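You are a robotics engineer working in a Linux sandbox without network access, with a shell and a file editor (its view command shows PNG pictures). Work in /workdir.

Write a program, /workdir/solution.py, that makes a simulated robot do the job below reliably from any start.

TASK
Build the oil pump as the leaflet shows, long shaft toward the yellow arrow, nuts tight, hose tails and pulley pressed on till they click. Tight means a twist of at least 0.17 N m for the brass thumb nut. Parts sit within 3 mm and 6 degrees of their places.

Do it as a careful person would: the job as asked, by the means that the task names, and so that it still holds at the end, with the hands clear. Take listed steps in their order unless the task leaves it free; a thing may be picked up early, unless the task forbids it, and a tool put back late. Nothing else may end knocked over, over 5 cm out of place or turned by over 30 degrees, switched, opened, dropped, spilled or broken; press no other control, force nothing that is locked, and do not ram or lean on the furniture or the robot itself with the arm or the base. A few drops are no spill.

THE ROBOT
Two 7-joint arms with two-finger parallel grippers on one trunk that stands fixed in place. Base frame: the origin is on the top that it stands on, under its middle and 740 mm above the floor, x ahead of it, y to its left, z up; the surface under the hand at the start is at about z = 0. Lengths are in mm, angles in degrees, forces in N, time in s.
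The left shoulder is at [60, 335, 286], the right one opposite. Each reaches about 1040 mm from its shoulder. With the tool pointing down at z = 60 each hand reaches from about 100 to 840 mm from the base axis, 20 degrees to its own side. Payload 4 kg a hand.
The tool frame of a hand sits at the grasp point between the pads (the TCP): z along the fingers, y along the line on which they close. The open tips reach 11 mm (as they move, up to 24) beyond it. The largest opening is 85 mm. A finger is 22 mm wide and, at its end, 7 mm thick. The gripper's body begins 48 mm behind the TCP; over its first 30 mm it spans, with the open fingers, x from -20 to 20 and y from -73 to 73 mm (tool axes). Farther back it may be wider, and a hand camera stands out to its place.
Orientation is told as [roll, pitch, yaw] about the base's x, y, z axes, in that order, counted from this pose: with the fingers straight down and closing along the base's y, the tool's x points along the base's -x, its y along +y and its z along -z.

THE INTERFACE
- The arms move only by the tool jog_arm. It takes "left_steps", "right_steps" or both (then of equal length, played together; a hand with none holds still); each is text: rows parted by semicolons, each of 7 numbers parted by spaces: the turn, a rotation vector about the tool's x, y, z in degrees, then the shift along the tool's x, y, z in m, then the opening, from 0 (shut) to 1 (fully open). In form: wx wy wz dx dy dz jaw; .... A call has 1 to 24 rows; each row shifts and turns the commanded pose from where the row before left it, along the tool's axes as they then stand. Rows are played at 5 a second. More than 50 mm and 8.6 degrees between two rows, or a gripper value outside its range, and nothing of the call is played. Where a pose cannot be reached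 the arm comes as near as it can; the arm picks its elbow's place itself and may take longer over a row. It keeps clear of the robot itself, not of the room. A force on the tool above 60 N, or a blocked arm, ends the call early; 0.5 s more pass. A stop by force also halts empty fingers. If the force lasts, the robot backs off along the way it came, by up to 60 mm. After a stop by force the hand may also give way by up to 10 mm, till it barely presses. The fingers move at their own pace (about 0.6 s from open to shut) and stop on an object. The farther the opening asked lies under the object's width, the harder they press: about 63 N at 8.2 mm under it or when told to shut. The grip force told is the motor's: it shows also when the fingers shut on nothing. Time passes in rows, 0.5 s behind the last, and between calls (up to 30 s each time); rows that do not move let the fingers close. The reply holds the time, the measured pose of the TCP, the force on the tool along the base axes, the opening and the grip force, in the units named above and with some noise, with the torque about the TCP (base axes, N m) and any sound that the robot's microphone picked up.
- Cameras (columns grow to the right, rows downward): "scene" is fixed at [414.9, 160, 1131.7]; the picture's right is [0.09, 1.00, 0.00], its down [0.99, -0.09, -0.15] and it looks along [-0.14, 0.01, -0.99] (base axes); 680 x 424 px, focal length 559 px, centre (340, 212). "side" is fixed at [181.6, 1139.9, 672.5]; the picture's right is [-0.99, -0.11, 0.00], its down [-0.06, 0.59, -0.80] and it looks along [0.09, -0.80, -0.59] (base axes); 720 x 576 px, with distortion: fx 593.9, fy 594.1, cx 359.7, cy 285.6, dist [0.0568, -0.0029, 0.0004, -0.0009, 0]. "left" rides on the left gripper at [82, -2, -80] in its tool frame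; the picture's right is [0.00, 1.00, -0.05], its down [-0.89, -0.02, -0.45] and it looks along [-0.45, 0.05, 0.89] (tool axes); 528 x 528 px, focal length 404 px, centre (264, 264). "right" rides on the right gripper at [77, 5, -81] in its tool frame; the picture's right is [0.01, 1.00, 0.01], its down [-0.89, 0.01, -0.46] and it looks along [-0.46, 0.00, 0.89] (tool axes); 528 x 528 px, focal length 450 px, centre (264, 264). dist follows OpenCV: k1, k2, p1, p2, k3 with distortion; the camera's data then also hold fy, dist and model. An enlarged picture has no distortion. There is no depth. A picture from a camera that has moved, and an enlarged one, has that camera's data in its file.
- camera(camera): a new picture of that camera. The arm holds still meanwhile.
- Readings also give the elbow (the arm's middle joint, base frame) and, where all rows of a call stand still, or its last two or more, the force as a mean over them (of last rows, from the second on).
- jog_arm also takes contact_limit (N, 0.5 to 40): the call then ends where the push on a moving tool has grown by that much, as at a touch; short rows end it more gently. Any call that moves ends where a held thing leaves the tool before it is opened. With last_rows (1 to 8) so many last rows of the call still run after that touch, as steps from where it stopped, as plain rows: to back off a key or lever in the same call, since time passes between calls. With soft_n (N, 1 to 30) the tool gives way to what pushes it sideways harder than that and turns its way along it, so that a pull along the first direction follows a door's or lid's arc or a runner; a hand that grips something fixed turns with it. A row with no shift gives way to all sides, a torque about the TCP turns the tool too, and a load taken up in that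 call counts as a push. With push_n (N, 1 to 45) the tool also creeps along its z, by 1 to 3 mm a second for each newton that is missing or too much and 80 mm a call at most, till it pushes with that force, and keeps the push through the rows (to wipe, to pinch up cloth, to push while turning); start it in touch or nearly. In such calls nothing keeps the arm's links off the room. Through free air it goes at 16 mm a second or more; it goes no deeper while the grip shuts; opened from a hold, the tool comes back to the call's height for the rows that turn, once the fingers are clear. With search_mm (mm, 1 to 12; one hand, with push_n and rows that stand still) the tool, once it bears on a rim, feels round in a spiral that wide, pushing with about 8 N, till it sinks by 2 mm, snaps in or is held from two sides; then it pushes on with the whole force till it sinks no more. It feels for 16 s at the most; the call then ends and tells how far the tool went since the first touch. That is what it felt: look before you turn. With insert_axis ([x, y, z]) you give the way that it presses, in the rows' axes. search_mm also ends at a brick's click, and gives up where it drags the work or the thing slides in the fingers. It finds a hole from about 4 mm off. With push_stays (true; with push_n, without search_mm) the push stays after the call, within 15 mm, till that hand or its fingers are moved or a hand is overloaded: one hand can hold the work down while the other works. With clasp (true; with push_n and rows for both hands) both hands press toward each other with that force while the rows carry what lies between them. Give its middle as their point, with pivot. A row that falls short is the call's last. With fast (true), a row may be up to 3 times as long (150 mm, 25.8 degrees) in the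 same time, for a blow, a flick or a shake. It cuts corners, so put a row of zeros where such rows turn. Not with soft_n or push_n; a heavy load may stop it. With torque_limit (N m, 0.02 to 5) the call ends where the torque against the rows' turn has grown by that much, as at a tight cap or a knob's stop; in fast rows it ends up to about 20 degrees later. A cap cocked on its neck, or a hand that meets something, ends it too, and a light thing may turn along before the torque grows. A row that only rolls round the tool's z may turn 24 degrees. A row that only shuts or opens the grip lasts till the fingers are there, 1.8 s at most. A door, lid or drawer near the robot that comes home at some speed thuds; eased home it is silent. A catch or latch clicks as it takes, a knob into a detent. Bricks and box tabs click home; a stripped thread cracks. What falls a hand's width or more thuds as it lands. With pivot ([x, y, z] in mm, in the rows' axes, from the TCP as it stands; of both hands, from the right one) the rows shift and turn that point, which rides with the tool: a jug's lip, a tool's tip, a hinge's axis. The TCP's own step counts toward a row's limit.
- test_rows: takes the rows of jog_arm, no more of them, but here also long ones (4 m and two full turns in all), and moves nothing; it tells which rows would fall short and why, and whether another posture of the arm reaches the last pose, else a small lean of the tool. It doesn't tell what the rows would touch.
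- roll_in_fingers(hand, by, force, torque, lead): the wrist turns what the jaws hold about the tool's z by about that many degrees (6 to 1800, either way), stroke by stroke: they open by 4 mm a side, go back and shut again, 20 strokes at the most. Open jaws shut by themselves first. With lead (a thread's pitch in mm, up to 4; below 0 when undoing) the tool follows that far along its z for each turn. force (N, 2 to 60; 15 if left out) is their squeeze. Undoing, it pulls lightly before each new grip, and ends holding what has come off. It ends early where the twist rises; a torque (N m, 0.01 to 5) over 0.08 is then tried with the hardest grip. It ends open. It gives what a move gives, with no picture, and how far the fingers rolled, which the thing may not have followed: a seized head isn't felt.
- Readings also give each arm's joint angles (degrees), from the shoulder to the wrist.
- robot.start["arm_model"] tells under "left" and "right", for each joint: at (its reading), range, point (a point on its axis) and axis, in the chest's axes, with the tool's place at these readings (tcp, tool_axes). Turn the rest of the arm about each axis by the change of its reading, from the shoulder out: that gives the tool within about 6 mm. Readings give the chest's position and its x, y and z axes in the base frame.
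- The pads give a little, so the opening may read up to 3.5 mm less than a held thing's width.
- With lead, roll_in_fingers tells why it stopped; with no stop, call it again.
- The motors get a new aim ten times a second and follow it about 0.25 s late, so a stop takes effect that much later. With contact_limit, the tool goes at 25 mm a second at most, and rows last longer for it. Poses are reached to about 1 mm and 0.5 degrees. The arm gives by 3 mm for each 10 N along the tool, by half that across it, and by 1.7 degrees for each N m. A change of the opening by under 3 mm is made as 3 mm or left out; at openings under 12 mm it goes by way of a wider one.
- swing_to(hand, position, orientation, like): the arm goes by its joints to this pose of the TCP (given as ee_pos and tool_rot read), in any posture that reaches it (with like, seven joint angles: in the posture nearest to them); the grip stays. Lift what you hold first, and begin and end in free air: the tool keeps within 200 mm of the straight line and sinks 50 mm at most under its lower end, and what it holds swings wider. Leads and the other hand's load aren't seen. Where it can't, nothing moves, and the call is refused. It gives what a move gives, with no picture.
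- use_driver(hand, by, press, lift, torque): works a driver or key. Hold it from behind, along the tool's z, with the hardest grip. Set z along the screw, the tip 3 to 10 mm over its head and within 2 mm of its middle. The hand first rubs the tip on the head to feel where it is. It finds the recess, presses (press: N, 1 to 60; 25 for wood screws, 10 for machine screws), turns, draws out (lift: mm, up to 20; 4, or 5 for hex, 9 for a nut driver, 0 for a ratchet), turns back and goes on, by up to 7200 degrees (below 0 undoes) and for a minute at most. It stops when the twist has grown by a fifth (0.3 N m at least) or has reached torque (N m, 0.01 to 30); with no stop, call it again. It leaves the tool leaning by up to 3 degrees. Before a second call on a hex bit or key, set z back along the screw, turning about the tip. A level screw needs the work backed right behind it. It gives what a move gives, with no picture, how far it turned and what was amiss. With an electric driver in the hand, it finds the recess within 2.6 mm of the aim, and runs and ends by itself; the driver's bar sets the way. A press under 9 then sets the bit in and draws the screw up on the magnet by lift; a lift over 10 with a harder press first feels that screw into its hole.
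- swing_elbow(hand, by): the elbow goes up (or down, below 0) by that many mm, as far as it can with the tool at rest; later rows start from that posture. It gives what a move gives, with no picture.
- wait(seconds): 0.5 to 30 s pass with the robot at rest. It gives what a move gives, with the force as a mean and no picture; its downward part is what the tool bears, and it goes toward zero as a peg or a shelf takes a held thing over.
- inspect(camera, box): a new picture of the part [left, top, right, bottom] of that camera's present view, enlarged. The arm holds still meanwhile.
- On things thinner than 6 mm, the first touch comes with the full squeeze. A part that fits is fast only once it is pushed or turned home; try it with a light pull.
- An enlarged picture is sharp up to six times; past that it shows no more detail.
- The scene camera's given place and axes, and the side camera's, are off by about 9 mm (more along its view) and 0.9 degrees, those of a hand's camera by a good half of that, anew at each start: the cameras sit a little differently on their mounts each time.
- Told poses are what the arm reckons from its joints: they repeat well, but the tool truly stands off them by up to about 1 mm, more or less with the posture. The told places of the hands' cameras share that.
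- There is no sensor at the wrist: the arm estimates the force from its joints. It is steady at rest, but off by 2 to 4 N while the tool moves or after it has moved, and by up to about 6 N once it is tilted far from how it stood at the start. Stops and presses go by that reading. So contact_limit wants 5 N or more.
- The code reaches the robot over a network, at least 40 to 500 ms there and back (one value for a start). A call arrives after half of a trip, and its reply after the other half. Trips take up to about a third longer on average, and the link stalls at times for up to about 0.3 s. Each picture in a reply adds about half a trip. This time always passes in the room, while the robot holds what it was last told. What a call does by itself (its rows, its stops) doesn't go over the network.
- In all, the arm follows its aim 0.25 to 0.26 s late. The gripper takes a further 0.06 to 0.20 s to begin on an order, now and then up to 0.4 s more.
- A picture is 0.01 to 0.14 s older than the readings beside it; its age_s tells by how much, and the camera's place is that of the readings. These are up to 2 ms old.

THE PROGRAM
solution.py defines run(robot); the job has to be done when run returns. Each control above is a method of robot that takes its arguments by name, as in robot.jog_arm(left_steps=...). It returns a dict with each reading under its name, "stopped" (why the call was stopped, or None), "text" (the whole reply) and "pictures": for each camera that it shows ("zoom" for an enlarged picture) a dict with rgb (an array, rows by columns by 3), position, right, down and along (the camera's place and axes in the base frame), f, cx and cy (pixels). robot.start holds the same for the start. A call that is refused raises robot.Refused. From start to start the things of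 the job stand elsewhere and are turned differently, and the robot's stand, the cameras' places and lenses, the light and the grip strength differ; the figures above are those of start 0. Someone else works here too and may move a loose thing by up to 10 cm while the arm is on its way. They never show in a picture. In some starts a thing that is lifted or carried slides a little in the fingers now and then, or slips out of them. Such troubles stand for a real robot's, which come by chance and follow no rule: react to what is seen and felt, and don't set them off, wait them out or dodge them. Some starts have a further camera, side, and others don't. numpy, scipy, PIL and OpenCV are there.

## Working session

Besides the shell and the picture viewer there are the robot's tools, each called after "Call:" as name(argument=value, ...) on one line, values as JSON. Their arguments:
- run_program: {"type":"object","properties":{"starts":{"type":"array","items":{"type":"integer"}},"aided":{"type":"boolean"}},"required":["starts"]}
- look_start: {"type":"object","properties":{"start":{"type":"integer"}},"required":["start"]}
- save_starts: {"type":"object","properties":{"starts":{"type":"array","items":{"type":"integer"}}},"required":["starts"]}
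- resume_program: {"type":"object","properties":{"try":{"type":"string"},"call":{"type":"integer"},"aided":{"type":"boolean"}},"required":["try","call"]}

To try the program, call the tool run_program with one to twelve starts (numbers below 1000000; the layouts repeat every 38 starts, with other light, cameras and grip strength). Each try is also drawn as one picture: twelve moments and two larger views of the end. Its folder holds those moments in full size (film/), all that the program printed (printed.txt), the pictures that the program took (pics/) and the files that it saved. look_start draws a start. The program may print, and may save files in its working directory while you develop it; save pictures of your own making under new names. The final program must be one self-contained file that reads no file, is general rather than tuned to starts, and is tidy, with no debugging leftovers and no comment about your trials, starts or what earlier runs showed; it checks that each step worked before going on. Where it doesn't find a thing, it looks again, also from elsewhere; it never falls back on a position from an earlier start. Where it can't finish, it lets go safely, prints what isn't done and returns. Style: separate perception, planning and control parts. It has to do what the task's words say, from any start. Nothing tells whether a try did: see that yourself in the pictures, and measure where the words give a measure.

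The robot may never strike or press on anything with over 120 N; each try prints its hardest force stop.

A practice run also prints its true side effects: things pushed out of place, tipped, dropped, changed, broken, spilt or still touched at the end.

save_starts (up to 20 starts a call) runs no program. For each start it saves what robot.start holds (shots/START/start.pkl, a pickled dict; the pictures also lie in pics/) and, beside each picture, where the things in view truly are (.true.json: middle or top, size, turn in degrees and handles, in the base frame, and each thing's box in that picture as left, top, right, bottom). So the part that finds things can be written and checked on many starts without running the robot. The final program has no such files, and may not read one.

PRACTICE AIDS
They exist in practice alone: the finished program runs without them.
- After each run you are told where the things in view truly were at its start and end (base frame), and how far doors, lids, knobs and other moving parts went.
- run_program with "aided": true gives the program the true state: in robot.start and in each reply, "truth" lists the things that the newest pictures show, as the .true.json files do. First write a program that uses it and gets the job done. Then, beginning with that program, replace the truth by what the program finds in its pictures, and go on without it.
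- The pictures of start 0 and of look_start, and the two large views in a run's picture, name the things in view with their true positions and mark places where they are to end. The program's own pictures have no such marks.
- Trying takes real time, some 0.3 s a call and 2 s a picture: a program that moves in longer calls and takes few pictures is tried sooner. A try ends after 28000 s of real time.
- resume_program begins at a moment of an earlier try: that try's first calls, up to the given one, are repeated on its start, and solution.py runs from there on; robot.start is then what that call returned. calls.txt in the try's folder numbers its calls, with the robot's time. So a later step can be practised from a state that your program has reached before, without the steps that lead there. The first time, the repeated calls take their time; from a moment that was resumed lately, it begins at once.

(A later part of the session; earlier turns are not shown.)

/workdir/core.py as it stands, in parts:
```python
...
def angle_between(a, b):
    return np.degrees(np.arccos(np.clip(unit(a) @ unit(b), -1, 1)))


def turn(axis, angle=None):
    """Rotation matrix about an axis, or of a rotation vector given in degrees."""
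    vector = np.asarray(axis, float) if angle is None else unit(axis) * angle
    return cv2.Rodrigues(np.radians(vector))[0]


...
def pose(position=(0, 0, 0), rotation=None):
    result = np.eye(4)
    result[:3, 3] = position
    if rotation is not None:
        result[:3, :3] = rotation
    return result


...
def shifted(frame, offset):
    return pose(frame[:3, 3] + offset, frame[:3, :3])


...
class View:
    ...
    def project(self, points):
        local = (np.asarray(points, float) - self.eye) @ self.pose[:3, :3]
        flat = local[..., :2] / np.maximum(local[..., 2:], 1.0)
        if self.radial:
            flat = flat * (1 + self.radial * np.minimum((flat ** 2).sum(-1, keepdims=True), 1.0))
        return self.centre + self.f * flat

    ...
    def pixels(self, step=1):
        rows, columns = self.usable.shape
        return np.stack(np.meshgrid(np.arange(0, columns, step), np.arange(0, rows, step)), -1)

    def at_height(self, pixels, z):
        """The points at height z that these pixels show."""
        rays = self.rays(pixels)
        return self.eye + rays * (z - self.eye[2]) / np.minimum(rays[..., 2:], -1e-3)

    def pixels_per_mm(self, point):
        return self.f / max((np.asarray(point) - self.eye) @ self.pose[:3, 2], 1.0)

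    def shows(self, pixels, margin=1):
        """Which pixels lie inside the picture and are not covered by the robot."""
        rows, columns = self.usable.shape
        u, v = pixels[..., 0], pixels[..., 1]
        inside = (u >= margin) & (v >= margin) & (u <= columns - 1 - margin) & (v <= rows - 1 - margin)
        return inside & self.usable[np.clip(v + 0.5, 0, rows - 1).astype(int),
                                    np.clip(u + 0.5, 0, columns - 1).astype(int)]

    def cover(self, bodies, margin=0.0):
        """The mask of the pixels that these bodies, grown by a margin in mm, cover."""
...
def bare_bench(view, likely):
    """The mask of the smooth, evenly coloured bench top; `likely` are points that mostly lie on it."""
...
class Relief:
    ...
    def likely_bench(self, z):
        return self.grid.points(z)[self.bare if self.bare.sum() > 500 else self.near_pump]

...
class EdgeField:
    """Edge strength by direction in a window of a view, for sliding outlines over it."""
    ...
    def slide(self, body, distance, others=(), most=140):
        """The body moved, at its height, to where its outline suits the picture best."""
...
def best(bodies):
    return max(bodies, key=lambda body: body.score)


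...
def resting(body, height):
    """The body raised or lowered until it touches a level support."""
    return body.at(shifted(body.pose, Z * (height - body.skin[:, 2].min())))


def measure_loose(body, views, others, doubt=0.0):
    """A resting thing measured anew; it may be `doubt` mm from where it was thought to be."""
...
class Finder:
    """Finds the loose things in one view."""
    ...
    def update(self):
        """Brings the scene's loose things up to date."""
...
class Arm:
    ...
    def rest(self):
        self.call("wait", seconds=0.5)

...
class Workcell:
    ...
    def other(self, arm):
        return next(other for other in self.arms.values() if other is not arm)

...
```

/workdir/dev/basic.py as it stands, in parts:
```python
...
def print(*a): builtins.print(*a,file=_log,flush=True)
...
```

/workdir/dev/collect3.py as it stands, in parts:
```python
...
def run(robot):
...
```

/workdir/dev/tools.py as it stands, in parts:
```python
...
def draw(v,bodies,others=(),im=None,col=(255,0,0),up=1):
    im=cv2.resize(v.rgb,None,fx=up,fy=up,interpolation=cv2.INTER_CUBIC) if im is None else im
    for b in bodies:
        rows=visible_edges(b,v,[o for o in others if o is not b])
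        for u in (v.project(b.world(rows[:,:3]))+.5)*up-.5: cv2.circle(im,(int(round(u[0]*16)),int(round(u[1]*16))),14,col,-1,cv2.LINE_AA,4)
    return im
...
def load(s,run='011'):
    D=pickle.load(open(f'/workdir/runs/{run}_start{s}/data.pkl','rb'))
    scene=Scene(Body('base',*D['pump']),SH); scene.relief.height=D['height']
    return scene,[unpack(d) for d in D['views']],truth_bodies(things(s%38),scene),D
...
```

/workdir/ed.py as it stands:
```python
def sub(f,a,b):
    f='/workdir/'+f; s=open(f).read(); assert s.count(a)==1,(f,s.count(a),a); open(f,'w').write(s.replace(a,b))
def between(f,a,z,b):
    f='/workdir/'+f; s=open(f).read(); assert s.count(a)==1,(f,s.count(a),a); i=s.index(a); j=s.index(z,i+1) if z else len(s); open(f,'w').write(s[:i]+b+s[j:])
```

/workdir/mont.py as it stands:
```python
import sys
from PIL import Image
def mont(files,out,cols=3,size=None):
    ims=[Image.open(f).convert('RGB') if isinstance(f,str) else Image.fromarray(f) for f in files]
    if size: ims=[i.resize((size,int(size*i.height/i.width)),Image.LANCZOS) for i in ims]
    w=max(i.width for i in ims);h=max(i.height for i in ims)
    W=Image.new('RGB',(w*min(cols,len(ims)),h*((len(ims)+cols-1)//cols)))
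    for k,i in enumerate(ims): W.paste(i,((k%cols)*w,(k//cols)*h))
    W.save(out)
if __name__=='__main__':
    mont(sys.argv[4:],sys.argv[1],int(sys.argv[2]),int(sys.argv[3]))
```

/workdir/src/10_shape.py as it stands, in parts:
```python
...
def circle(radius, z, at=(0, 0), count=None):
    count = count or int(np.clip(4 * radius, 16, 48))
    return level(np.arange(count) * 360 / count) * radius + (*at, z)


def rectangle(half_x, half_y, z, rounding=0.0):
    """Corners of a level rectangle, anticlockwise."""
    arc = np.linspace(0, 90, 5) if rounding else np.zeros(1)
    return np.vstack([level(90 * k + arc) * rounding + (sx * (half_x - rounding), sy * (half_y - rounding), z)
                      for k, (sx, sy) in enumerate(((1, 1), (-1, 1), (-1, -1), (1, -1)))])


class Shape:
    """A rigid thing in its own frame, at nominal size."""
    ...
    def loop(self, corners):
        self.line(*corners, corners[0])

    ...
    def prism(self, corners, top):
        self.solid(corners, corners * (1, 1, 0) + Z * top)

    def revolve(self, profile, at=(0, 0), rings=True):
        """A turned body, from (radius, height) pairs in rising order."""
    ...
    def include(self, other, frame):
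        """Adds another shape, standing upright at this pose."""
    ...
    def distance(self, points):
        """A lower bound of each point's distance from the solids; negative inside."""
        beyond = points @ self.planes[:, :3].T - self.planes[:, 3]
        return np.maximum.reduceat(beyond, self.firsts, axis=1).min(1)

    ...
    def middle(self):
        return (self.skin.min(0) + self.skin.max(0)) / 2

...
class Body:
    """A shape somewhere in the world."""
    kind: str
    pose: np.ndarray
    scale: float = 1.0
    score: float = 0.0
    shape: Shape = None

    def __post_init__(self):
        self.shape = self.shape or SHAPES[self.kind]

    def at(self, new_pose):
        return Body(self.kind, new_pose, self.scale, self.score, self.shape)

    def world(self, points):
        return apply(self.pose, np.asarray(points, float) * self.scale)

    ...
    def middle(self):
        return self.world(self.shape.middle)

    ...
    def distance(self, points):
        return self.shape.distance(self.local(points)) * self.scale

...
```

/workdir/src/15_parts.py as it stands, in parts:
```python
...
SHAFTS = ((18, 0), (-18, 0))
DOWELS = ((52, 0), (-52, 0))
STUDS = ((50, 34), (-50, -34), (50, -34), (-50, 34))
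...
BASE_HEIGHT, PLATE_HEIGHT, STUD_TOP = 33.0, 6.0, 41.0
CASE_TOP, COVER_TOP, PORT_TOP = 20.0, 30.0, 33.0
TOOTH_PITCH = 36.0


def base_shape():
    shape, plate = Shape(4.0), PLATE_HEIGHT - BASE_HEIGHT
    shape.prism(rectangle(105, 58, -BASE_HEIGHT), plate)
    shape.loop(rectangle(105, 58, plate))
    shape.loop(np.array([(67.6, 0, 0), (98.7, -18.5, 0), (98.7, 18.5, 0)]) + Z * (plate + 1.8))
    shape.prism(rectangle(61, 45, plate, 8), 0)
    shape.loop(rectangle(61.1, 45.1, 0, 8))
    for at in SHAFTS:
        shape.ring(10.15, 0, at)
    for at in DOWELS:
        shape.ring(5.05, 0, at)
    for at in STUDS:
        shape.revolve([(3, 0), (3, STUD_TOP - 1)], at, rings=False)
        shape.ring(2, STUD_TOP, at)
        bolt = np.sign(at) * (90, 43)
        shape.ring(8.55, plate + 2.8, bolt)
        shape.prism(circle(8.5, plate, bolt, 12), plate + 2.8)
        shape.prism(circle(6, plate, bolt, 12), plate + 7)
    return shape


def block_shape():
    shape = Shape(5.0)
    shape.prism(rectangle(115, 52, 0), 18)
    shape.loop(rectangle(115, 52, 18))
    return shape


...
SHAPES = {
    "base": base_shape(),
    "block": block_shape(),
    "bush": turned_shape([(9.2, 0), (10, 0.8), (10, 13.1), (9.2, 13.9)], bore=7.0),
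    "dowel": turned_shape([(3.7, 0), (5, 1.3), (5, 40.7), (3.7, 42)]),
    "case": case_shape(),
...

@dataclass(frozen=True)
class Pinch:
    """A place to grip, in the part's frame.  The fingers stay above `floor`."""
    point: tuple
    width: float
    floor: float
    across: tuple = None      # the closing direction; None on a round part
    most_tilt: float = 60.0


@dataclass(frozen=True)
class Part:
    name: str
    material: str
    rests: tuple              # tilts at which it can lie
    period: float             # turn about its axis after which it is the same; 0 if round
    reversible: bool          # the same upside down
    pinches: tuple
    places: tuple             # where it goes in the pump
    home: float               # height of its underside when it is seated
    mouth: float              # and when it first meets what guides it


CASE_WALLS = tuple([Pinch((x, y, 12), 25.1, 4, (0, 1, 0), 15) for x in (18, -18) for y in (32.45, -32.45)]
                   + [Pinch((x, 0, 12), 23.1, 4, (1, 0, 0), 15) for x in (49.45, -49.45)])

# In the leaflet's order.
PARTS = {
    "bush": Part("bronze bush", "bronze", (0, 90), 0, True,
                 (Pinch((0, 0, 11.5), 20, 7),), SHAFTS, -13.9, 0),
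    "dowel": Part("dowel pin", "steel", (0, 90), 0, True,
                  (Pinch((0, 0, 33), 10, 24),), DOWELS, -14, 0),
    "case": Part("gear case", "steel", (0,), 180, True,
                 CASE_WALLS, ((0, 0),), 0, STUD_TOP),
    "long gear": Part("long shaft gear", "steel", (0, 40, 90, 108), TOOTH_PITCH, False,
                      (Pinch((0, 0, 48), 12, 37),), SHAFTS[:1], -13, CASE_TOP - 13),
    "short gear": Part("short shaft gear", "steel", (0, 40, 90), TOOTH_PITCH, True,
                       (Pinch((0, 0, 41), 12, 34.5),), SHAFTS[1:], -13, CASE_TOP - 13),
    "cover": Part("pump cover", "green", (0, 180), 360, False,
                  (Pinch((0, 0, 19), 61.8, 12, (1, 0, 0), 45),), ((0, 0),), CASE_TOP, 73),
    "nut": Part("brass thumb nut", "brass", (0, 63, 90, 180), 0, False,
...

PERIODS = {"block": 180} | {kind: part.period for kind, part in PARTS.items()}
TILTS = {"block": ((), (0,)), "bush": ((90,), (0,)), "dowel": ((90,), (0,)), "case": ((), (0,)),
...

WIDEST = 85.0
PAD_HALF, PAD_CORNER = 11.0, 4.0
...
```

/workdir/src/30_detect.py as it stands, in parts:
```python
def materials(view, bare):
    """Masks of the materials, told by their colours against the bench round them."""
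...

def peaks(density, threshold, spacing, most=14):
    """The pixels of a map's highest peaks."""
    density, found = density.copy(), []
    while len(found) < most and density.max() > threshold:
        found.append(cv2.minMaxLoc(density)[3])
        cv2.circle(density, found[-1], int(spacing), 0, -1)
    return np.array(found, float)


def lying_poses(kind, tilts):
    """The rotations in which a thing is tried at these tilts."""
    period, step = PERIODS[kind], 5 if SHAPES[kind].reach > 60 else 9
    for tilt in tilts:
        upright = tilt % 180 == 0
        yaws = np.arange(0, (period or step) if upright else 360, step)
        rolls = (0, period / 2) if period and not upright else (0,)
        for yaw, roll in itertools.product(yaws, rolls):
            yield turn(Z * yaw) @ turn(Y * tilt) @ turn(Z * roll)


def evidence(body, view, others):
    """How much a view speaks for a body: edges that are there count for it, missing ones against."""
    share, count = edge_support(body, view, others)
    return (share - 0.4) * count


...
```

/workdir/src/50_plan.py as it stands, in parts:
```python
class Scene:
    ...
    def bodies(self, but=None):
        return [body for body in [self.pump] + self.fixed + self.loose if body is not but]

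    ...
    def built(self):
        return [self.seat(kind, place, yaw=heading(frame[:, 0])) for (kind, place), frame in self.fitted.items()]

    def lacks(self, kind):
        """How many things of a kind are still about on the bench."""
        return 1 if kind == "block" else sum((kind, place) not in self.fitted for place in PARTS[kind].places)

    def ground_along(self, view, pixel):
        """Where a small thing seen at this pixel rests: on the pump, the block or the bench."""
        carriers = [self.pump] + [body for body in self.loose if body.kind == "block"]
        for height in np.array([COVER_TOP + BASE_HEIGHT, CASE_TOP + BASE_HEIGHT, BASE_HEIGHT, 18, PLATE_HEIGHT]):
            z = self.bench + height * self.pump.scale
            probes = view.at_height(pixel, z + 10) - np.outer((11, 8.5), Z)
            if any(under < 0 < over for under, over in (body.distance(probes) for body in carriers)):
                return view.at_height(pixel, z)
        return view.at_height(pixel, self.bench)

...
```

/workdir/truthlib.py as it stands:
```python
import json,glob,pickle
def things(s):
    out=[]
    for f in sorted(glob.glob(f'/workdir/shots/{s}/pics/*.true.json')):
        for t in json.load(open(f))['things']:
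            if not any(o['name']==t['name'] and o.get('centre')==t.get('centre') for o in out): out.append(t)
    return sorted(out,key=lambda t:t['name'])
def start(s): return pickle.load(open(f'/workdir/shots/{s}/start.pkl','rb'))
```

```bash
cd /workdir/dev; export OMP_NUM_THREADS=1; cat > d4.py <<'EOF'
from tools import *
import cProfile,pstats
scene,V,T,D=load(2); v=V[1]
bare=bare_bench(v,scene.relief.likely_bench(scene.bench))
F=Finder(v,bare,scene); j=F.judged; e=F.explain
def J(b,*a):
    r=j(b,*a); print('   ',b.kind,round(angle_between(b.axis,Z)),round(b.score,2),np.round(getattr(b,'trace',0),2),r and round(r[0])); return r
def E(p,k,m): print(p,k); e(p,k,m)
F.judged=J; F.explain=E
cProfile.run('F.update()','/tmp/p'); pstats.Stats('/tmp/p').sort_stats('cumtime').print_stats(14)
mont([draw(v,scene.loose)]+[np.dstack([F.masks['brass'],F.masks['steel'],F.masks['black']]).astype(np.uint8)*255],'/workdir/v/a.png',2,900)
EOF
python3 d4.py | cut -c1-130
```

```text
[405. 611.] ['block']
    block 0 0.64 [  0.84   0.97   0.     0.96 101.25] 32
[243. 594.] ['block']
    block 0 0.64 [  0.84   0.97   0.     0.96 101.25] 34
    block 0 0.44 [  0.86   0.91   0.     0.78 103.68] 10
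[ 12. 176.] ['case']
    case 0 0.18 0 None
[180. 129.] ['case']
    case 0 0.2 [  1.     0.55   0.     0.49 197.84] None
[217.   0.] ['case']
    case 0 0.13 0 None
[ 756. 1040.] ['pulley']
    pulley 90 0.16 [  0.9    0.68   0.23   0.79 174.79] None
[ 713. 1045.] ['pulley']
[ 674. 1055.] ['pulley']
[ 928. 1055.] ['pulley']
    pulley 90 0.3 0 None
[ 504. 1045.] ['pulley']
[ 794. 1054.] ['pulley']
    pulley 90 0.19 0 None
[ 919. 1016.] ['pulley']
    pulley 90 0.19 0 None
[ 635. 1046.] ['pulley']
[ 65. 195.] ['long gear', 'short gear']
    long gear 40 0.2 [  1.     0.52   0.     0.11 200.4 ] None
    long gear 90 0.2 [  0.98   0.67   0.     0.24 186.3 ] None
    long gear 108 0.26 [  1.     0.65   0.     0.19 185.11] None
    short gear 40 0.24 [  1.     0.66   0.     0.23 186.58] None
    short gear 90 0.2 [  1.     0.8    0.     0.31 184.08] None
[225. 166.] ['long gear', 'short gear']
    long gear 40 0.17 [  1.     0.7    0.01   0.29 214.87] None
    long gear 90 0.15 [  1.     0.82   0.     0.52 195.  ] None
    long gear 108 0.22 [  1.     0.43   0.     0.26 195.78] None
    short gear 40 0.15 [  1.     0.58   0.     0.32 204.91] None
    short gear 90 0.24 [  1.     0.49   0.     0.11 201.79] None
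[ 20. 201.] ['long gear', 'short gear']
    long gear 40 0.23 [  0.86   0.59   0.     0.25 196.23] None
    long gear 90 0.23 [  0.85   0.76   0.     0.33 179.99] None
    long gear 108 0.33 0 None
    short gear 40 0.24 [  0.87   0.72   0.     0.35 181.04] None
    short gear 90 0.18 [  0.95   0.77   0.     0.36 181.82] None
[124. 431.] ['long gear', 'short gear']
    long gear 0 0.6 [ 1.    0.6   0.    0.95 46.77] 93
    short gear 0 0.52 [ 1.    0.59  0.    0.91 46.81] 50
    long gear 40 0.26 [ 1.    0.69  0.08  0.82 47.23] None
    long gear 90 0.16 [ 1.    0.47  0.15  0.94 44.32] None
    long gear 108 0.28 [ 1.    0.56  0.02  0.94 47.17] None
    short gear 40 0.33 [ 1.    0.69  0.08  0.82 46.92] None
    short gear 90 0.2 [ 1.    0.64  0.08  0.83 46.9 ] None
[159. 180.] ['long gear', 'short gear']
    long gear 40 0.23 [ 1.    0.41  0.    0.19 76.41] None
    long gear 90 0.23 [ 1.    0.41  0.    0.17 73.36] None
    long gear 108 0.26 [ 1.    0.38  0.    0.18 67.46] None
    short gear 40 0.21 [ 1.    0.42  0.    0.23 71.9 ] None
    short gear 90 0.22 [ 1.    0.4   0.    0.22 71.99] None
[110. 188.] ['long gear', 'short gear']
    long gear 40 0.22 [ 1.    0.42  0.    0.19 75.75] None
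    long gear 90 0.22 [ 1.    0.34  0.    0.16 71.07] None
    long gear 108 0.26 [ 1.    0.39  0.    0.2  67.18] None
    short gear 40 0.24 [ 1.    0.65  0.    0.23 66.04] None
    short gear 90 0.21 [ 1.    0.42  0.    0.22 69.53] None
[198. 203.] ['long gear', 'short gear']
    long gear 40 0.15 [ 1.    0.68  0.05  0.35 74.91] None
    long gear 90 0.19 [ 1.    0.76  0.    0.38 70.3 ] None
    long gear 108 0.15 [ 1.    0.29  0.19  0.35 65.18] None
    short gear 40 0.15 [ 1.    0.73  0.07  0.44 72.95] None
[242. 124.] ['long gear', 'short gear']
    short gear 0 0.15 [ 1.    0.53  0.    0.07 93.56] None
    long gear 40 0.19 [  1.     0.74   0.     0.34 102.2 ] None
    long gear 90 0.22 [ 1.    0.68  0.    0.35 96.77] None
    long gear 107 0.27 [  1.     0.23   0.25   0.42 107.97] None
    short gear 40 0.16 [ 1.    0.52  0.    0.12 95.78] None
    short gear 90 0.23 [ 1.    0.65  0.    0.26 80.74] None
[ 902. 1048.] ['long gear', 'short gear']
    long gear 40 0.15 0 None
    long gear 90 0.32 0 None
    long gear 108 0.43 0 None
    short gear 40 0.34 0 None
[ 79. 427.] ['long gear', 'short gear']
    long gear 0 0.6 [ 1.    0.6   0.    0.95 -5.65] None
    long gear 40 0.18 [1.   0.41 0.13 0.98 1.92] None
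    long gear 91 0.15 [ 1.    0.    0.61  1.   19.6 ] None
    long gear 108 0.25 [1.   0.56 0.02 0.94 2.52] None
    short gear 90 0.13 [1.   0.23 0.54 0.97 7.4 ] None
[ 66. 510.] ['long gear', 'short gear']
    long gear 40 0.2 [ 1.    0.13  0.    0.96 27.95] None
    long gear 91 0.22 [ 1.    0.16  0.28  0.98 18.25] None
    long gear 108 0.2 [0.91 0.09 0.04 0.96 9.36] None
    short gear 40 0.18 [ 1.    0.16  0.    0.98 13.12] None
    short gear 88 0.35 [ 1.    0.16  0.01  0.99 13.22] None
[1055.   47.] ['nut', 'hose tail', 'bush']
    nut 0 0.18 0 None
    hose tail 96 0.44 0 None
    bush 0 0.26 0 None
    nut 63 0.39 0 None
    nut 90 0.26 0 None
    hose tail 72 0.48 0 None
    bush 90 0.25 0 None
[1055.   90.] ['nut', 'hose tail', 'bush']
    nut 0 0.18 0 None
    hose tail 96 0.4 0 None
    bush 0 0.15 0 None
    nut 63 0.24 0 None
    nut 90 0.18 0 None
    hose tail 72 0.41 0 None
[1050.  116.] ['nut', 'hose tail', 'bush']
    nut 0 0.17 0 None
    nut 63 0.24 0 None
    hose tail 72 0.39 0 None
[1048.  142.] ['nut', 'hose tail', 'bush']
    nut 63 0.24 0 None
    hose tail 72 0.17 0 None
[1046.  168.] ['nut', 'hose tail', 'bush']
    nut 63 0.27 0 None
    hose tail 72 0.18 [  0.92   0.98   0.     0.66 325.22] None
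[1054.  193.] ['nut', 'hose tail', 'bush']
    hose tail 96 0.15 [  0.92   0.96   0.     0.69 325.69] None
    nut 63 0.31 0 None
    hose tail 72 0.17 [  0.95   0.95   0.     0.64 324.44] None
[1042.  217.] ['nut', 'hose tail', 'bush']
    nut 63 0.35 0 None
[1055.  240.] ['nut', 'hose tail', 'bush']
    hose tail 96 0.14 [  0.92   0.98   0.     0.65 327.84] None
    nut 63 0.35 0 None
    hose tail 72 0.16 [  0.96   0.95   0.     0.63 324.63] None
[1040.  262.] ['nut', 'hose tail', 'bush']
    nut 63 0.36 0 None
[1054.  284.] ['nut', 'hose tail', 'bush']
    nut 63 0.36 0 None
    hose tail 72 0.15 [  0.98   0.95   0.     0.62 325.08] None
[1036.  303.] ['nut', 'hose tail', 'bush']
    nut 63 0.37 0 None
[1055.  321.] ['nut', 'hose tail', 'bush']
    hose tail 96 0.09 [  1.     0.98   0.     0.59 314.16] None
    nut 63 0.35 [  0.85   0.96   0.     0.52 315.65] None
    hose tail 72 0.16 [  1.     0.96   0.     0.57 314.88] None
[1033.  337.] ['nut', 'hose tail', 'bush']
    nut 63 0.35 [  0.92   0.96   0.     0.51 313.18] None
[1055.  351.] ['nut', 'hose tail', 'bush']
    nut 63 0.35 [  0.91   0.97   0.     0.51 313.42] None
    hose tail 72 0.16 [  1.     0.96   0.     0.57 314.85] None
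[242. 159.] ['dowel']
    dowel 0 0.31 [ 1.    0.92  0.    0.25 76.96] None
    dowel 90 0.43 [ 1.    0.97  0.    0.09 82.41] None
[222. 177.] ['dowel']
    dowel 0 0.31 [ 1.    0.92  0.    0.25 77.05] None
    dowel 90 0.38 [ 1.    1.    0.    0.31 76.76] None
[193. 183.] ['dowel']
    dowel 0 0.26 [ 1.    0.52  0.    0.14 74.22] None
    dowel 90 0.48 [ 1.    1.    0.    0.2  65.76] None
[167. 187.] ['dowel']
    dowel 0 0.26 [ 1.    0.51  0.    0.14 74.19] None
    dowel 90 0.48 [ 1.    1.    0.    0.2  66.52] None
[137. 192.] ['dowel']
    dowel 0 0.25 [ 1.    0.52  0.    0.14 64.03] None
    dowel 90 0.58 [ 1.    1.    0.    0.2  65.76] None
[106. 197.] ['dowel']
    dowel 0 0.17 [ 1.    0.93  0.    0.23 61.39] None
    dowel 90 0.58 [ 1.    1.    0.    0.2  65.76] None
[ 80. 201.] ['dowel']
    dowel 0 0.18 [ 1.    0.88  0.    0.22 61.39] None
    dowel 90 0.42 [ 1.    1.    0.    0.2  65.76] None
[ 49. 206.] ['dowel']
    dowel 90 0.37 [ 1.    1.    0.    0.25 65.76] None
[  5. 209.] ['dowel']
    dowel 90 0.36 0 None
[ 77. 517.] ['dowel']
    dowel 0 0.18 [ 1.    0.44  0.    0.94 11.72] None
    dowel 90 0.46 [ 1.    0.02  0.    0.96 -0.96] None
[ 84. 646.] ['dowel']
    dowel 0 0.23 [1.   0.25 0.   0.97 7.68] None
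    dowel 90 0.5 [ 1.    0.03  0.    1.   -0.96] None
[ 919. 1029.] ['dowel']
    dowel 90 0.6 0 None
[ 912. 1055.] ['dowel']
    dowel 90 0.35 0 None
[389. 662.] ['dowel']
    dowel 0 0.55 [1.   0.39 0.   1.   7.69] 16
    dowel 90 0.22 [1.   0.18 0.   1.   4.81] None
Mon Jan  4 09:23:34 2027    /tmp/p

         11679915 function calls (11679365 primitive calls) in 21.961 seconds

   Ordered by: cumulative time
   List reduced from 284 to 14 due to restriction <14>

   ncalls  tottime  percall  cumtime  percall filename:lineno(function)
        1    0.000    0.000   21.961   21.961 {built-in method builtins.exec}
        1    0.000    0.000   21.961   21.961 <string>:1(<module>)
        1    0.005    0.005   21.961   21.961 /workdir/core.py:1060(update)
       52    0.000    0.000   21.901    0.421 /workdir/dev/d4.py:8(E)
       52    0.005    0.000   21.890    0.421 /workdir/core.py:1087(explain)
     3316    0.015    0.000   19.352    0.006 {built-in method builtins.max}
      252    0.000    0.000   19.349    0.077 /workdir/core.py:932(best)
     9882    0.035    0.000   19.333    0.002 /workdir/core.py:1103(<genexpr>)
     9631    2.584    0.000   18.352    0.002 /workdir/core.py:898(slide)
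    10278    0.541    0.000   15.337    0.001 /workdir/core.py:774(visible_edges)
    10278    0.583    0.000    8.094    0.001 /workdir/core.py:183(outline)
    12923    3.408    0.000    7.727    0.001 /workdir/core.py:196(hides)
    26945    4.065    0.000    4.065    0.000 {method 'reduceat' of 'numpy.ufunc' objects}
```

View /workdir/v/a.png

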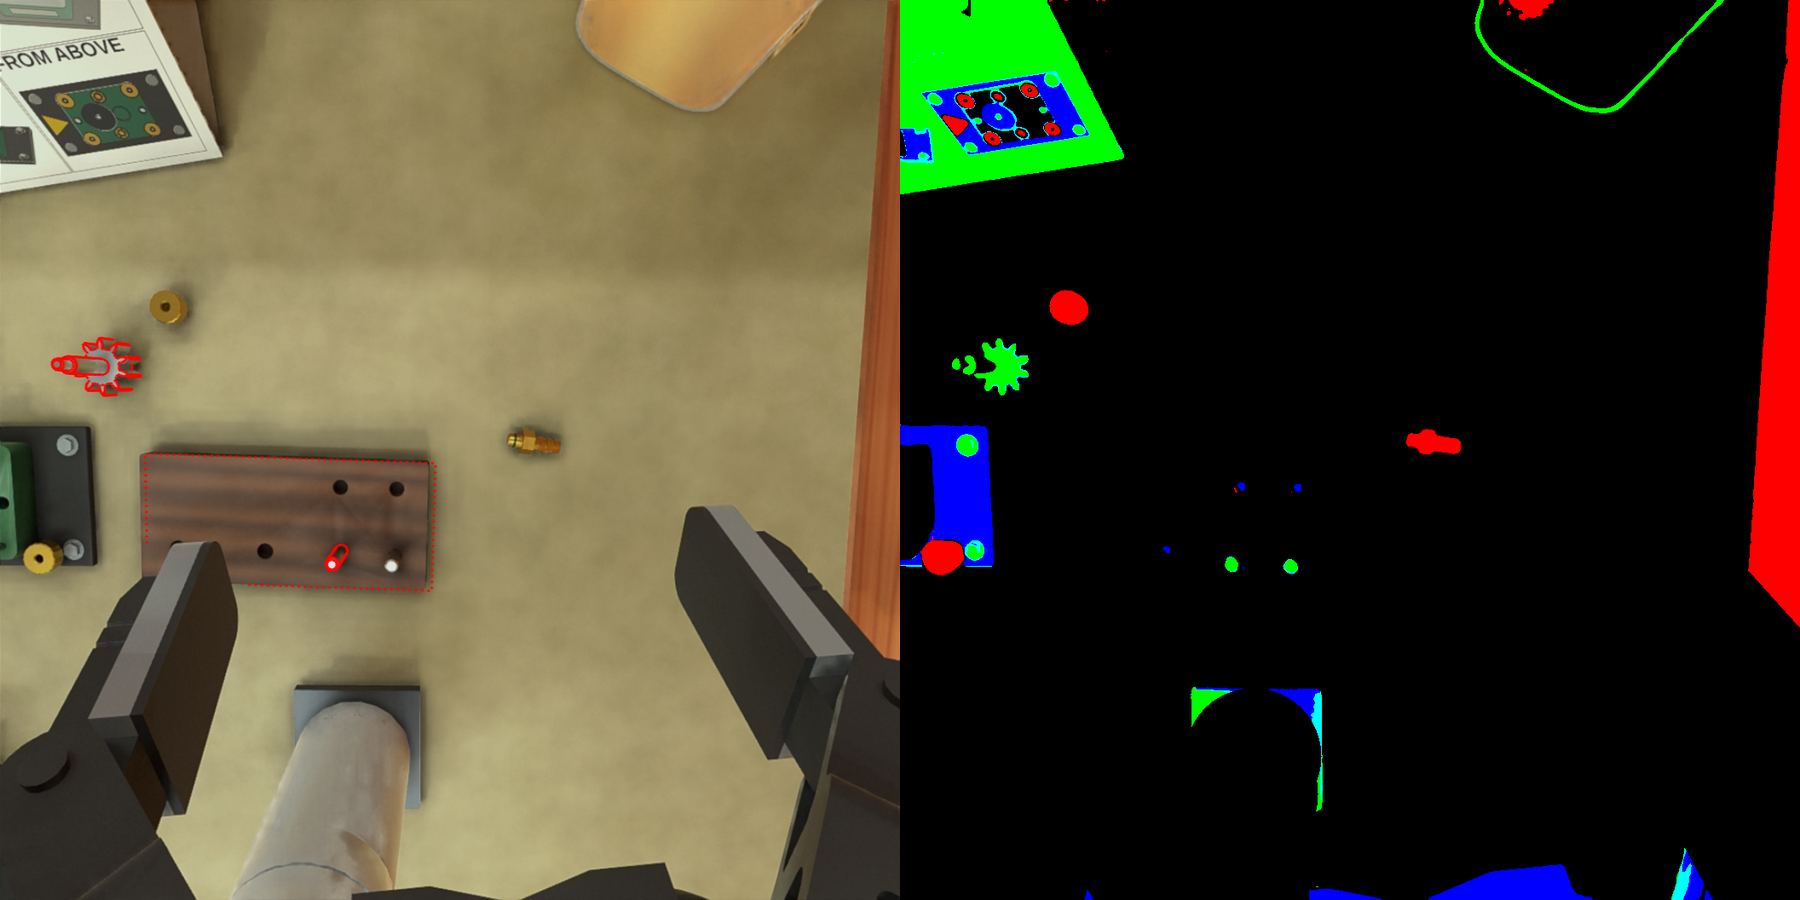

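```bash
cd /workdir && python3 - <<'EOF'
from ed import *
between('src/30_detect.py','def peaks(','def lying_poses','')
between('src/30_detect.py','def evidence(',None,'''@dataclass(frozen=True)
class Family:
    """Things that look alike from afar."""
    kinds: tuple
    material: str
    size: float               # of the patch of material that gives one away
    least_share: float        # of the material in that patch
    lookalikes: tuple         # other things of that colour


FAMILIES = (
    Family(("block",), "wood", 110, 0.5, ("base",)),
    Family(("cover",), "green", 100, 0.35, ("base",)),
    Family(("case",), "steel", 110, 0.25, ("base",)),
    Family(("pulley",), "black", 44, 0.25, ("base", "block", "cover")),
    Family(("long gear", "short gear"), "steel", 36, 0.15, ("bolts", "case", "cover")),
    Family(("nut", "hose tail", "bush"), "brass", 26, 0.15, ("arrow",)),
    Family(("dowel",), "steel", 9, 0.15, ("bolts", "case", "cover", "pulley", "long gear", "short gear")),
)


class Finder:
    """Finds the loose things in one view, and brings the scene up to date."""

    def __init__(self, view, bare, scene):
        self.view, self.bare, self.scene = view, bare, scene
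        self.masks = materials(view, bare)
        self.density = view.pixels_per_mm(view.at_height(view.centre, scene.bench))

    def update(self):
        view, scene = self.view, self.scene
        scene.loose = [body for body in scene.loose if not self.gone(body)]
        trim = [Body(kind, scene.pump.pose, scene.pump.scale) for kind in ("arrow", "bolts")]
        for family in FAMILIES:
            kinds = [kind for kind in family.kinds if scene.lacks(kind)]
            if kinds:
                known = [body for body in trim + scene.built() + scene.bodies() if body.kind in family.lookalikes]
                known += [body for body in scene.built() if body.kind in family.kinds]
                mask = self.masks[family.material] & ~view.cover(known, 2.5) & ~view.cover(scene.fixed, 4)
                for pixel in self.candidates(mask, family):
                    self.explain(pixel, kinds, mask, family)

    def box(self, mask, size):
        """The mask's area in square mm within a square of this size round each pixel."""
        side = round(size * self.density) | 1
        return cv2.boxFilter(mask.astype(np.float32), -1, (side, side), borderType=cv2.BORDER_CONSTANT) * size ** 2

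    def candidates(self, mask, family):
        """Pixels in the middle of patches of the mask that have the bench, or what is known, all round them."""
        view, size = self.view, family.size
        ground = (self.bare | view.cover(self.scene.bodies(), 8)) & view.usable
        share = self.box(self.box(mask, size), size / 2) * 4 / size ** 4
        inner = self.box(view.usable, size + 24)
        surrounded = (self.box(ground, size + 70) - self.box(ground, size + 24)
                      > (0.35 if size > 50 else 0.55) * (self.box(view.usable, size + 70) - inner))
        side = round(size * self.density / 2) | 1
        highest = share == cv2.dilate(share, np.ones((side, side), np.uint8))
        share *= highest & surrounded & (inner > 0.6 * (size + 24) ** 2)
        for _ in range(14):
            _, top, _, pixel = cv2.minMaxLoc(share)
            if top < family.least_share:
                break
            cv2.circle(share, pixel, int(0.8 * max(size, 20) * self.density), 0, -1)
            yield np.array(pixel, float)

    def gone(self, body):
        shown = self.view.shows(self.view.project(body.skin)).mean() > 0.5
        return shown and self.bare[self.view.cover([body])].mean() > 0.4

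    def explain(self, pixel, kinds, mask, family):
        """Enters the thing that lies at a pixel, if any, in the scene."""
        view, scene = self.view, self.scene
        spot = view.at_height(pixel, scene.bench) if family.size > 50 else scene.ground_along(view, pixel)
        sight = np.linspace(view.at_height(pixel, scene.bench), view.at_height(pixel, spot[2] + 90), 25)
        known = [body for body in scene.loose if body.kind in family.kinds and body.distance(sight).min() < 3]
        others = [body for body in scene.bodies() if body not in known]
        reach = max(SHAPES[kind].reach for kind in kinds)
        near = np.linalg.norm(view.pixels() - pixel, axis=-1) < 1.2 * reach * view.pixels_per_mm(spot)
        mask = mask & near & ~view.cover([body for body in others if body.kind in family.kinds], 1)
        options = []

        def consider(guess, doubt, bonus):
            body = measure_loose(guess, [view], others, doubt)
            merit = self.merit(body, mask, family.material == "steel", others)
            if merit:
                options.append((merit + bonus, body))

        for body in known:
            if body.kind in kinds:
                consider(body, 6, 0.05 + body.lead)
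        leeway = 12 + reach / (2 if reach > 100 else 6)
        edges = EdgeField(view, spot, 1.4 * reach + leeway, min(1.5, 55 / reach))
        for tilts, bonus in ((USUAL_TILTS, 0.05), (ODD_TILTS, 0.0)):
            if any(merit > 1.45 for merit, _ in options):
                break
            for kind, tilt in [(kind, tilt) for kind in kinds for tilt in tilts.get(kind, ())]:
                guess = best(edges.slide(self.laid(kind, rotation, pixel, spot), leeway, others)
                             for rotation in lying_poses(kind, tilt))
                if guess.score > 0.15:
                    consider(guess, 0, bonus)
        if options:
            merit, found = max(options, key=lambda option: option[0])
            rivals = [rival for rival, body in options if body.kind != found.kind]
            found.lead = min(0.2, merit - max(rivals, default=0))
            scene.loose = [body for body in scene.loose if body not in known] + [found]

    def laid(self, kind, rotation, pixel, spot):
        """A thing that rests at the spot's height and has its middle on the pixel's line of sight."""
        body = Body(kind, pose(spot, rotation), self.scene.pump.scale)
        in_block = kind == "dowel" and rotation[2, 2] > 0.99 and 12 < spot[2] - self.scene.bench < 24
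        body = resting(body, spot[2] - BLOCK_SOCKET * body.scale * in_block)
        return body.at(shifted(body.pose, self.view.at_height(pixel, body.middle[2]) - body.middle))

    def merit(self, body, mask, mirrors, others):
        """How well a body explains the edges and a patch of its material; 0 if it is not to be believed."""
        view = self.view
        patch = view.cover([body]) & view.usable
        ring = view.cover([body], 22) & ~view.cover([body], 10) & view.usable
        shown = view.shows(view.project(body.world(body.shape.surface))).mean()
        if shown < (0.5 if body.kind == "block" else 0.8) or not ring.any():
            return 0.0
        filled, explained = mask[patch].mean(), mask[patch].sum() / max(mask.sum(), 1)
        ground = (self.bare | view.cover(others, 8))[ring].mean()
        body.trace = (explained, filled, self.bare[patch].mean(), ground)
        if (body.score < (0.45 if mirrors else 0.33) or filled < (0.12 if mirrors else 0.45) or explained < 0.4
                or self.bare[patch].mean() > 0.35 or ground < 0.6
                or min(other.distance(body.middle[None])[0] for other in others) < 0.5):
            return 0.0
        return body.score + explained * (1.0 if mirrors else filled)


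''')
between('src/30_detect.py','def lying_poses','@dataclass','''def lying_poses(kind, tilt):
    """The rotations in which a thing is tried at this tilt."""
    period = PARTS[kind].period if kind in PARTS else 180
    step, upright = 5 if SHAPES[kind].reach > 60 else 9, tilt % 180 == 0
    yaws = np.arange(0, (period or step) if upright else 360, step)
    rolls = (0, period / 2) if period and not upright else (0,)
    return [turn(Z * yaw) @ turn(Y * tilt) @ turn(Z * roll) for yaw in yaws for roll in rolls]


''')
between('src/15_parts.py','PERIODS = ','WIDEST = ','''# The tilts at which things come to rest.
USUAL_TILTS = dict.fromkeys(["block", *PARTS], (0,)) | {"hose tail": (96,)}
ODD_TILTS = {"bush": (90,), "dowel": (90,), "long gear": (40, 90, 108), "short gear": (40, 90), "cover": (180,),
             "nut": (63, 90, 180), "hose tail": (0, 72), "pulley": (90,)}

''')
between('src/15_parts.py','def base_shape','def block_shape','''def arrow_shape():
    shape, plate = Shape(4.0), PLATE_HEIGHT - BASE_HEIGHT
    corners = np.array([(67.6, 0, plate), (98.7, -18.5, plate), (98.7, 18.5, plate)])
    shape.prism(corners, plate + 1.8)
    shape.loop(corners + 1.8 * Z)
    return shape


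def bolts_shape():
    """The base's studs, and the bolts that hold its plate down."""
    shape, plate = Shape(4.0), PLATE_HEIGHT - BASE_HEIGHT
    for at in STUDS:
        shape.revolve([(3, 0), (3, STUD_TOP - 1)], at, rings=False)
        shape.ring(2, STUD_TOP, at)
        bolt = np.sign(at) * (90, 43)
        shape.ring(8.55, plate + 2.8, bolt)
        shape.prism(circle(8.5, plate, bolt, 12), plate + 2.8)
        shape.prism(circle(6, plate, bolt, 12), plate + 7)
    return shape


def base_shape():
    shape, plate = Shape(4.0), PLATE_HEIGHT - BASE_HEIGHT
    shape.prism(rectangle(105, 58, -BASE_HEIGHT), plate)
    shape.loop(rectangle(105, 58, plate))
    shape.prism(rectangle(61, 45, plate, 8), 0)
    shape.loop(rectangle(61.1, 45.1, 0, 8))
    for radius, places in ((10.15, SHAFTS), (5.05, DOWELS)):
        for at in places:
            shape.ring(radius, 0, at)
    shape.include(arrow_shape(), pose())
    shape.include(bolts_shape(), pose())
    return shape


''')
sub('src/15_parts.py','''    "block": block_shape(),''','''    "arrow": arrow_shape(),
    "bolts": bolts_shape(),
    "block": block_shape(),''')
sub('src/15_parts.py','TOOTH_PITCH = 36.0\n','TOOTH_PITCH = 36.0\nBLOCK_HEIGHT, BLOCK_SOCKET = 18.0, 13.0\n')
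sub('src/15_parts.py','''    shape.prism(rectangle(115, 52, 0), 18)
    shape.loop(rectangle(115, 52, 18))''','''    shape.prism(rectangle(115, 52, 0), BLOCK_HEIGHT)
    shape.loop(rectangle(115, 52, BLOCK_HEIGHT))
    shape.loop(rectangle(115, 52, 0))''')
sub('src/50_plan.py','BASE_HEIGHT, 18, PLATE_HEIGHT]):','BASE_HEIGHT, BLOCK_HEIGHT, PLATE_HEIGHT):')
sub('src/50_plan.py','np.array([COVER_TOP + BASE','(COVER_TOP + BASE')
sub('src/10_shape.py','''    shape: Shape = None
''','''    shape: Shape = None
    lead: float = 0.0         # how much better it suits the pictures than a thing of another kind
''')
import re
s=open('src/15_parts.py').read()
s=re.sub(r'(Part\("[a-z ]+"), "\w+", \([\d, ]+\),',r'\1,',s)
s=s.replace('''    material: str
    rests: tuple              # tilts at which it can lie
''','')
open('src/15_parts.py','w').write(s)
EOF
python3 build.py; cd dev; export OMP_NUM_THREADS=1; time python3 d3.py f
```

```text
[26, 29, 18, 22, 30, 52, 20, 19, 36, 20, 29, 33]
block 21 score [0.36 0.5  0.69] fill [0.49 0.71 0.93] ground 0.67
bush 46 score [0.52 0.57 0.66] fill [0.54 0.67 0.8 ] ground 0.74
dowel 14 score [0.46 0.51 0.59] fill [0.13 0.14 0.2 ] ground 0.66
case 24 score [0.67 0.75 0.88] fill [0.6  0.62 0.68] ground 0.7
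long gear 17 score [0.52 0.54 0.65] fill [0.52 0.58 0.73] ground 0.73
short gear 20 score [0.47 0.51 0.66] fill [0.45 0.48 0.8 ] ground 0.76
cover 20 score [0.57 0.58 0.67] fill [0.86 0.86 0.89] ground 0.73
nut 104 score [0.46 0.57 0.66] fill [0.53 0.94 0.98] ground 0.69
hose tail 46 score [0.35 0.38 0.48] fill [0.87 0.9  0.95] ground 0.81
pulley 27 score [0.55 0.69 0.76] fill [0.89 0.95 0.99] ground 0.76
54
2 0 bush 0 0 MISSED [ 30. 424.] 34
2 1 dowel 0 0 MISSED [395. 654.] 19
2 1 dowel 0 0 MISSED [461. 658.] 17
2 3 bush 0 0 MISSED [650. 243.] 23
2 3 case 0 0 MISSED [911. 196.] 23
2 4 bush 0 0 MISSED [ 318. 1024.] 57
3 0 short gear 0 0 MISSED [661. 210.] 18
3 1 short gear 0.63 [0.76 0.32 0.   0.98] near short gear 1 54 [229. -11.  12.] 40
3 1 dowel 0 0 MISSED [512. 449.] 19
3 6 dowel 0 0 MISSED [ 33. 538.] 39
5 0 short gear 0 0 MISSED [991. 512.] 37
5 2 dowel 0 0 MISSED [588. 757.] 28
5 2 dowel 0 0 MISSED [654. 710.] 30
10 4 dowel 0 0 MISSED [695. 873.] 28
10 4 dowel 0 0 MISSED [608. 858.] 29
11 0 dowel 0 0 MISSED [959. 316.] 32
11 0 hose tail 0 0 MISSED [607. 324.] 12
11 1 short gear 0 0 MISSED [ 534. 1011.] 39
11 2 bush 0.34 [0.46 0.78 0.   0.81] near hose tail 9 84 [ 358. -112.    1.] 90
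11 3 dowel 0 0 MISSED [857.  25.] 37
11 3 dowel 0 0 MISSED [917.  45.] 40
13 0 dowel 0.53 [0.73 0.36 0.   1.  ] near pulley 125 90 [ 251. -186.   10.] 90
13 0 dowel 0 0 MISSED [951.  40.] 48
18 1 dowel 0 0 MISSED [585. 681.] 22
18 1 dowel 0 0 MISSED [649. 646.] 26
18 3 dowel 0 0 MISSED [ 55. 696.] 34
18 4 dowel 0.57 [0.8  0.56 0.   0.89] near nut 286 90 [-236. -106.   -3.] 90
18 5 nut 0 0 MISSED [ 687. 1014.] 22
19 1 dowel 0 0 MISSED [740. 653.] 25
19 1 dowel 0 0 MISSED [779. 599.] 28
19 3 dowel 0 0 MISSED [119.  57.] 18
24 0 long gear 0.49 [0.8  0.86 0.   0.8 ] near long gear 1 45 [146. 160.   9.] 108
24 1 dowel 0 0 MISSED [770. 545.] 18
24 1 dowel 0 0 MISSED [771. 474.] 17
24 1 hose tail 0 0 MISSED [451. 442.] 6
24 2 long gear 0.59 [0.94 0.78 0.   0.65] near long gear 3 45 [149. 162.   9.] 107
24 3 long gear 0.47 [0.87 0.83 0.   0.88] near long gear 1 45 [146. 160.   9.] 108
24 4 dowel 0 0 MISSED [132. 362.] 23
24 6 dowel 0 0 MISSED [87. 27.] 24
25 0 hose tail 0 0 MISSED [417. 304.] 12
25 1 long gear 0.47 [0.98 0.49 0.01 0.92] near short gear 19 0 [346.  66.  39.] 0
25 1 dowel 0 0 MISSED [776. 599.] 20
25 4 bush 0.35 [0.84 0.84 0.   0.86] near nut 3 90 [ 407. -262.    7.] 90
25 4 dowel 0 0 MISSED [309. 729.] 33
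34 0 bush 0.36 [0.81 0.9  0.   0.96] near nut 4 0 [283. 190.  -2.] 0
34 2 dowel 0.48 [0.59 0.88 0.   0.77] near nut 68 90 [348. 217.  -4.] 90
34 3 nut 0 0 MISSED [801. 612.] 27
36 2 bush 0 0 MISSED [674. 822.] 30
36 2 dowel 0 0 MISSED [722. 616.] 20
36 2 dowel 0 0 MISSED [694. 559.] 16
36 3 long gear 0.49 [0.98 0.61 0.   0.97] near long gear 7 0 [293.  99.  38.] 0
36 5 nut 0.36 [0.61 0.76 0.07 0.76] near hose tail 354 126 [  74. -685.    8.] 63
36 5 dowel 0 0 MISSED [209. 183.] 26
36 5 dowel 0 0 MISSED [268. 142.] 22
real	3m4.780s
user	5m18.213s
sys	0m11.304s
```

```bash
cd /workdir/dev; export OMP_NUM_THREADS=1; cat > d5.py <<'EOF'
from tools import *
from multiprocessing import Pool
cv2.setNumThreads(1)
def one(c):
    s,i,u,w=c[:4]; scene,V,T,D=load(s,*c[4:]); v=V[i]; bare=bare_bench(v,scene.relief.likely_bench(scene.bench)); out=[]
    if isinstance(u,tuple): u,w=v.project(np.array(u,float)).astype(int)
    F=Finder(v,bare,scene); j=F.merit
    def J(b,*a):
        r=j(b,*a)
        if np.linalg.norm(v.project(b.middle)-(u,w))<50: out.append((round(b.score,2),b.kind,round(angle_between(b.axis,Z)),str(np.round(getattr(b,'trace',0),2)),round(float(r),2)))
        return r
    F.merit=J; F.update()
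    m=np.dstack([F.masks['brass'],F.masks['steel'],F.masks['black']]).astype(np.uint8)*255; m[bare]=60; m[~v.usable]=(90,0,90)
    crop=lambda a:np.pad(a,((80,80),(80,80),(0,0)))[w:w+160,u:u+160]
    return np.hstack([crop(draw(v,scene.loose)),crop(m)]),(c,'block' in [b.kind for b in scene.loose],sorted(out)[::-1][:3])
if __name__=='__main__':
    R=Pool(2).map(one,eval(sys.argv[1]))
    for r in R: print(*r[1])
    mont([r[0] for r in R],'/workdir/v/a.png',4,440)
EOF
python3 d5.py "[(2,0,30,424),(2,1,395,654),(2,3,650,243),(2,3,911,196),(3,0,661,210),(5,0,991,512),(5,2,588,757),(11,0,607,324),(18,1,585,681),(24,1,451,442),(25,0,417,304),(25,4,(407,-262,7),0),(34,0,(283,190,0),0),(34,3,801,612),(36,2,674,822),(13,0,(251,-186,10),0),(34,2,(348,217,-4),0),(18,4,(-236,-106,-3),0),(36,5,(74,-685,8),0),(25,1,(346,66,39),0)]"
```

```text
(2, 0, 30, 424) False [(0.67, 'bush', 0, '[1.   0.43 0.   0.95]', 0.0), (0.47, 'bush', 90, '[0.98 0.43 0.   0.95]', 0.0), (0.37, 'nut', 180, '[1.   0.31 0.   0.97]', 0.0)]
(2, 1, 395, 654) False []
(2, 3, 650, 243) False [(0.63, 'bush', 0, '[1.   0.45 0.   0.97]', 0.0), (0.42, 'nut', 180, '[1.   0.32 0.   0.98]', 0.0), (0.38, 'nut', 0, '[1.   0.31 0.   0.98]', 0.0)]
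(2, 3, 911, 196) False [(0.26, 'case', 0, '[0.99 0.59 0.   1.  ]', 0.0)]
(3, 0, 661, 210) True [(0.46, 'dowel', 0, '[0.28 0.81 0.   0.88]', 0.0), (0.43, 'dowel', 90, '[0.28 0.18 0.   1.  ]', 0.0), (0.41, 'dowel', 0, '[0.33 0.89 0.   0.91]', 0.0)]
(5, 0, 991, 512) True [(0.35, 'short gear', 0, '[0.95 0.57 0.01 0.95]', 0.0), (0.26, 'long gear', 0, '[0.94 0.47 0.17 0.96]', 0.0), (0.26, 'dowel', 0, '[0.07 0.18 0.16 0.55]', 0.0)]
(5, 2, 588, 757) False []
(11, 0, 607, 324) False [(0.34, 'bush', 0, '[0.17 0.24 0.   0.88]', 0.0), (0.31, 'nut', 0, '[0.22 0.21 0.   0.84]', 0.0), (0.3, 'nut', 90, '[0.45 0.46 0.   0.84]', 0.0)]
(18, 1, 585, 681) False []
(24, 1, 451, 442) False [(0.49, 'dowel', 90, '[0.   0.   0.   0.85]', 0.0), (0.46, 'dowel', 90, '[0.   0.   0.   0.87]', 0.0), (0.45, 'dowel', 90, '[0.   0.   0.   0.87]', 0.0)]
(25, 0, 417, 304) False [(0.41, 'bush', 90, '[0.33 0.57 0.   0.92]', 0.0), (0.31, 'hose tail', 0, '[0.04 0.07 0.   0.93]', 0.0), (0.3, 'nut', 90, '[0.43 0.49 0.   0.89]', 0.0)]
(25, 4, (407, -262, 7), 0) True [(0.72, 'nut', 0, '0', 0.0), (0.61, 'nut', 180, '0', 0.0), (0.58, 'nut', 90, '0', 0.0)]
(34, 0, (283, 190, 0), 0) True [(0.71, 'nut', 0, '0', 0.0), (0.54, 'nut', 63, '0', 0.0), (0.44, 'bush', 90, '0', 0.0)]
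(34, 3, 801, 612) False [(0.65, 'nut', 0, '[0.89 0.34 0.   0.83]', 0.0), (0.44, 'nut', 180, '[0.86 0.33 0.   0.81]', 0.0), (0.38, 'nut', 63, '[0.32 0.12 0.12 0.77]', 0.0)]
(36, 2, 674, 822) False [(0.71, 'bush', 0, '[1.   0.83 0.   0.53]', 0.0), (0.58, 'bush', 90, '[0.03 0.04 0.   0.18]', 0.0), (0.47, 'nut', 91, '[0.71 0.5  0.   0.45]', 0.0)]
(13, 0, (251, -186, 10), 0) True [(0.53, 'dowel', 90, '[0.73 0.36 0.   1.  ]', 1.26), (0.53, 'dowel', 90, '[0.45 0.51 0.   1.  ]', 0.98), (0.46, 'dowel', 90, '[0.28 0.07 0.   1.  ]', 0.0)]
(34, 2, (348, 217, -4), 0) False [(0.64, 'dowel', 0, '0', 0.0), (0.62, 'short gear', 39, '0', 0.0), (0.54, 'dowel', 90, '[0.57 0.71 0.   0.77]', 1.11)]
(18, 4, (-236, -106, -3), 0) False [(0.57, 'dowel', 90, '[0.8  0.56 0.   0.89]', 1.37), (0.38, 'dowel', 0, '0', 0.0)]
(36, 5, (74, -685, 8), 0) False [(0.36, 'nut', 63, '[0.61 0.76 0.07 0.76]', 0.82), (0.23, 'hose tail', 72, '[0.43 0.54 0.26 0.76]', 0.0)]
(25, 1, (346, 66, 39), 0) True [(0.48, 'short gear', 0, '[0.98 0.54 0.   0.91]', 1.46), (0.47, 'long gear', 0, '[0.98 0.49 0.01 0.92]', 1.46)]
```

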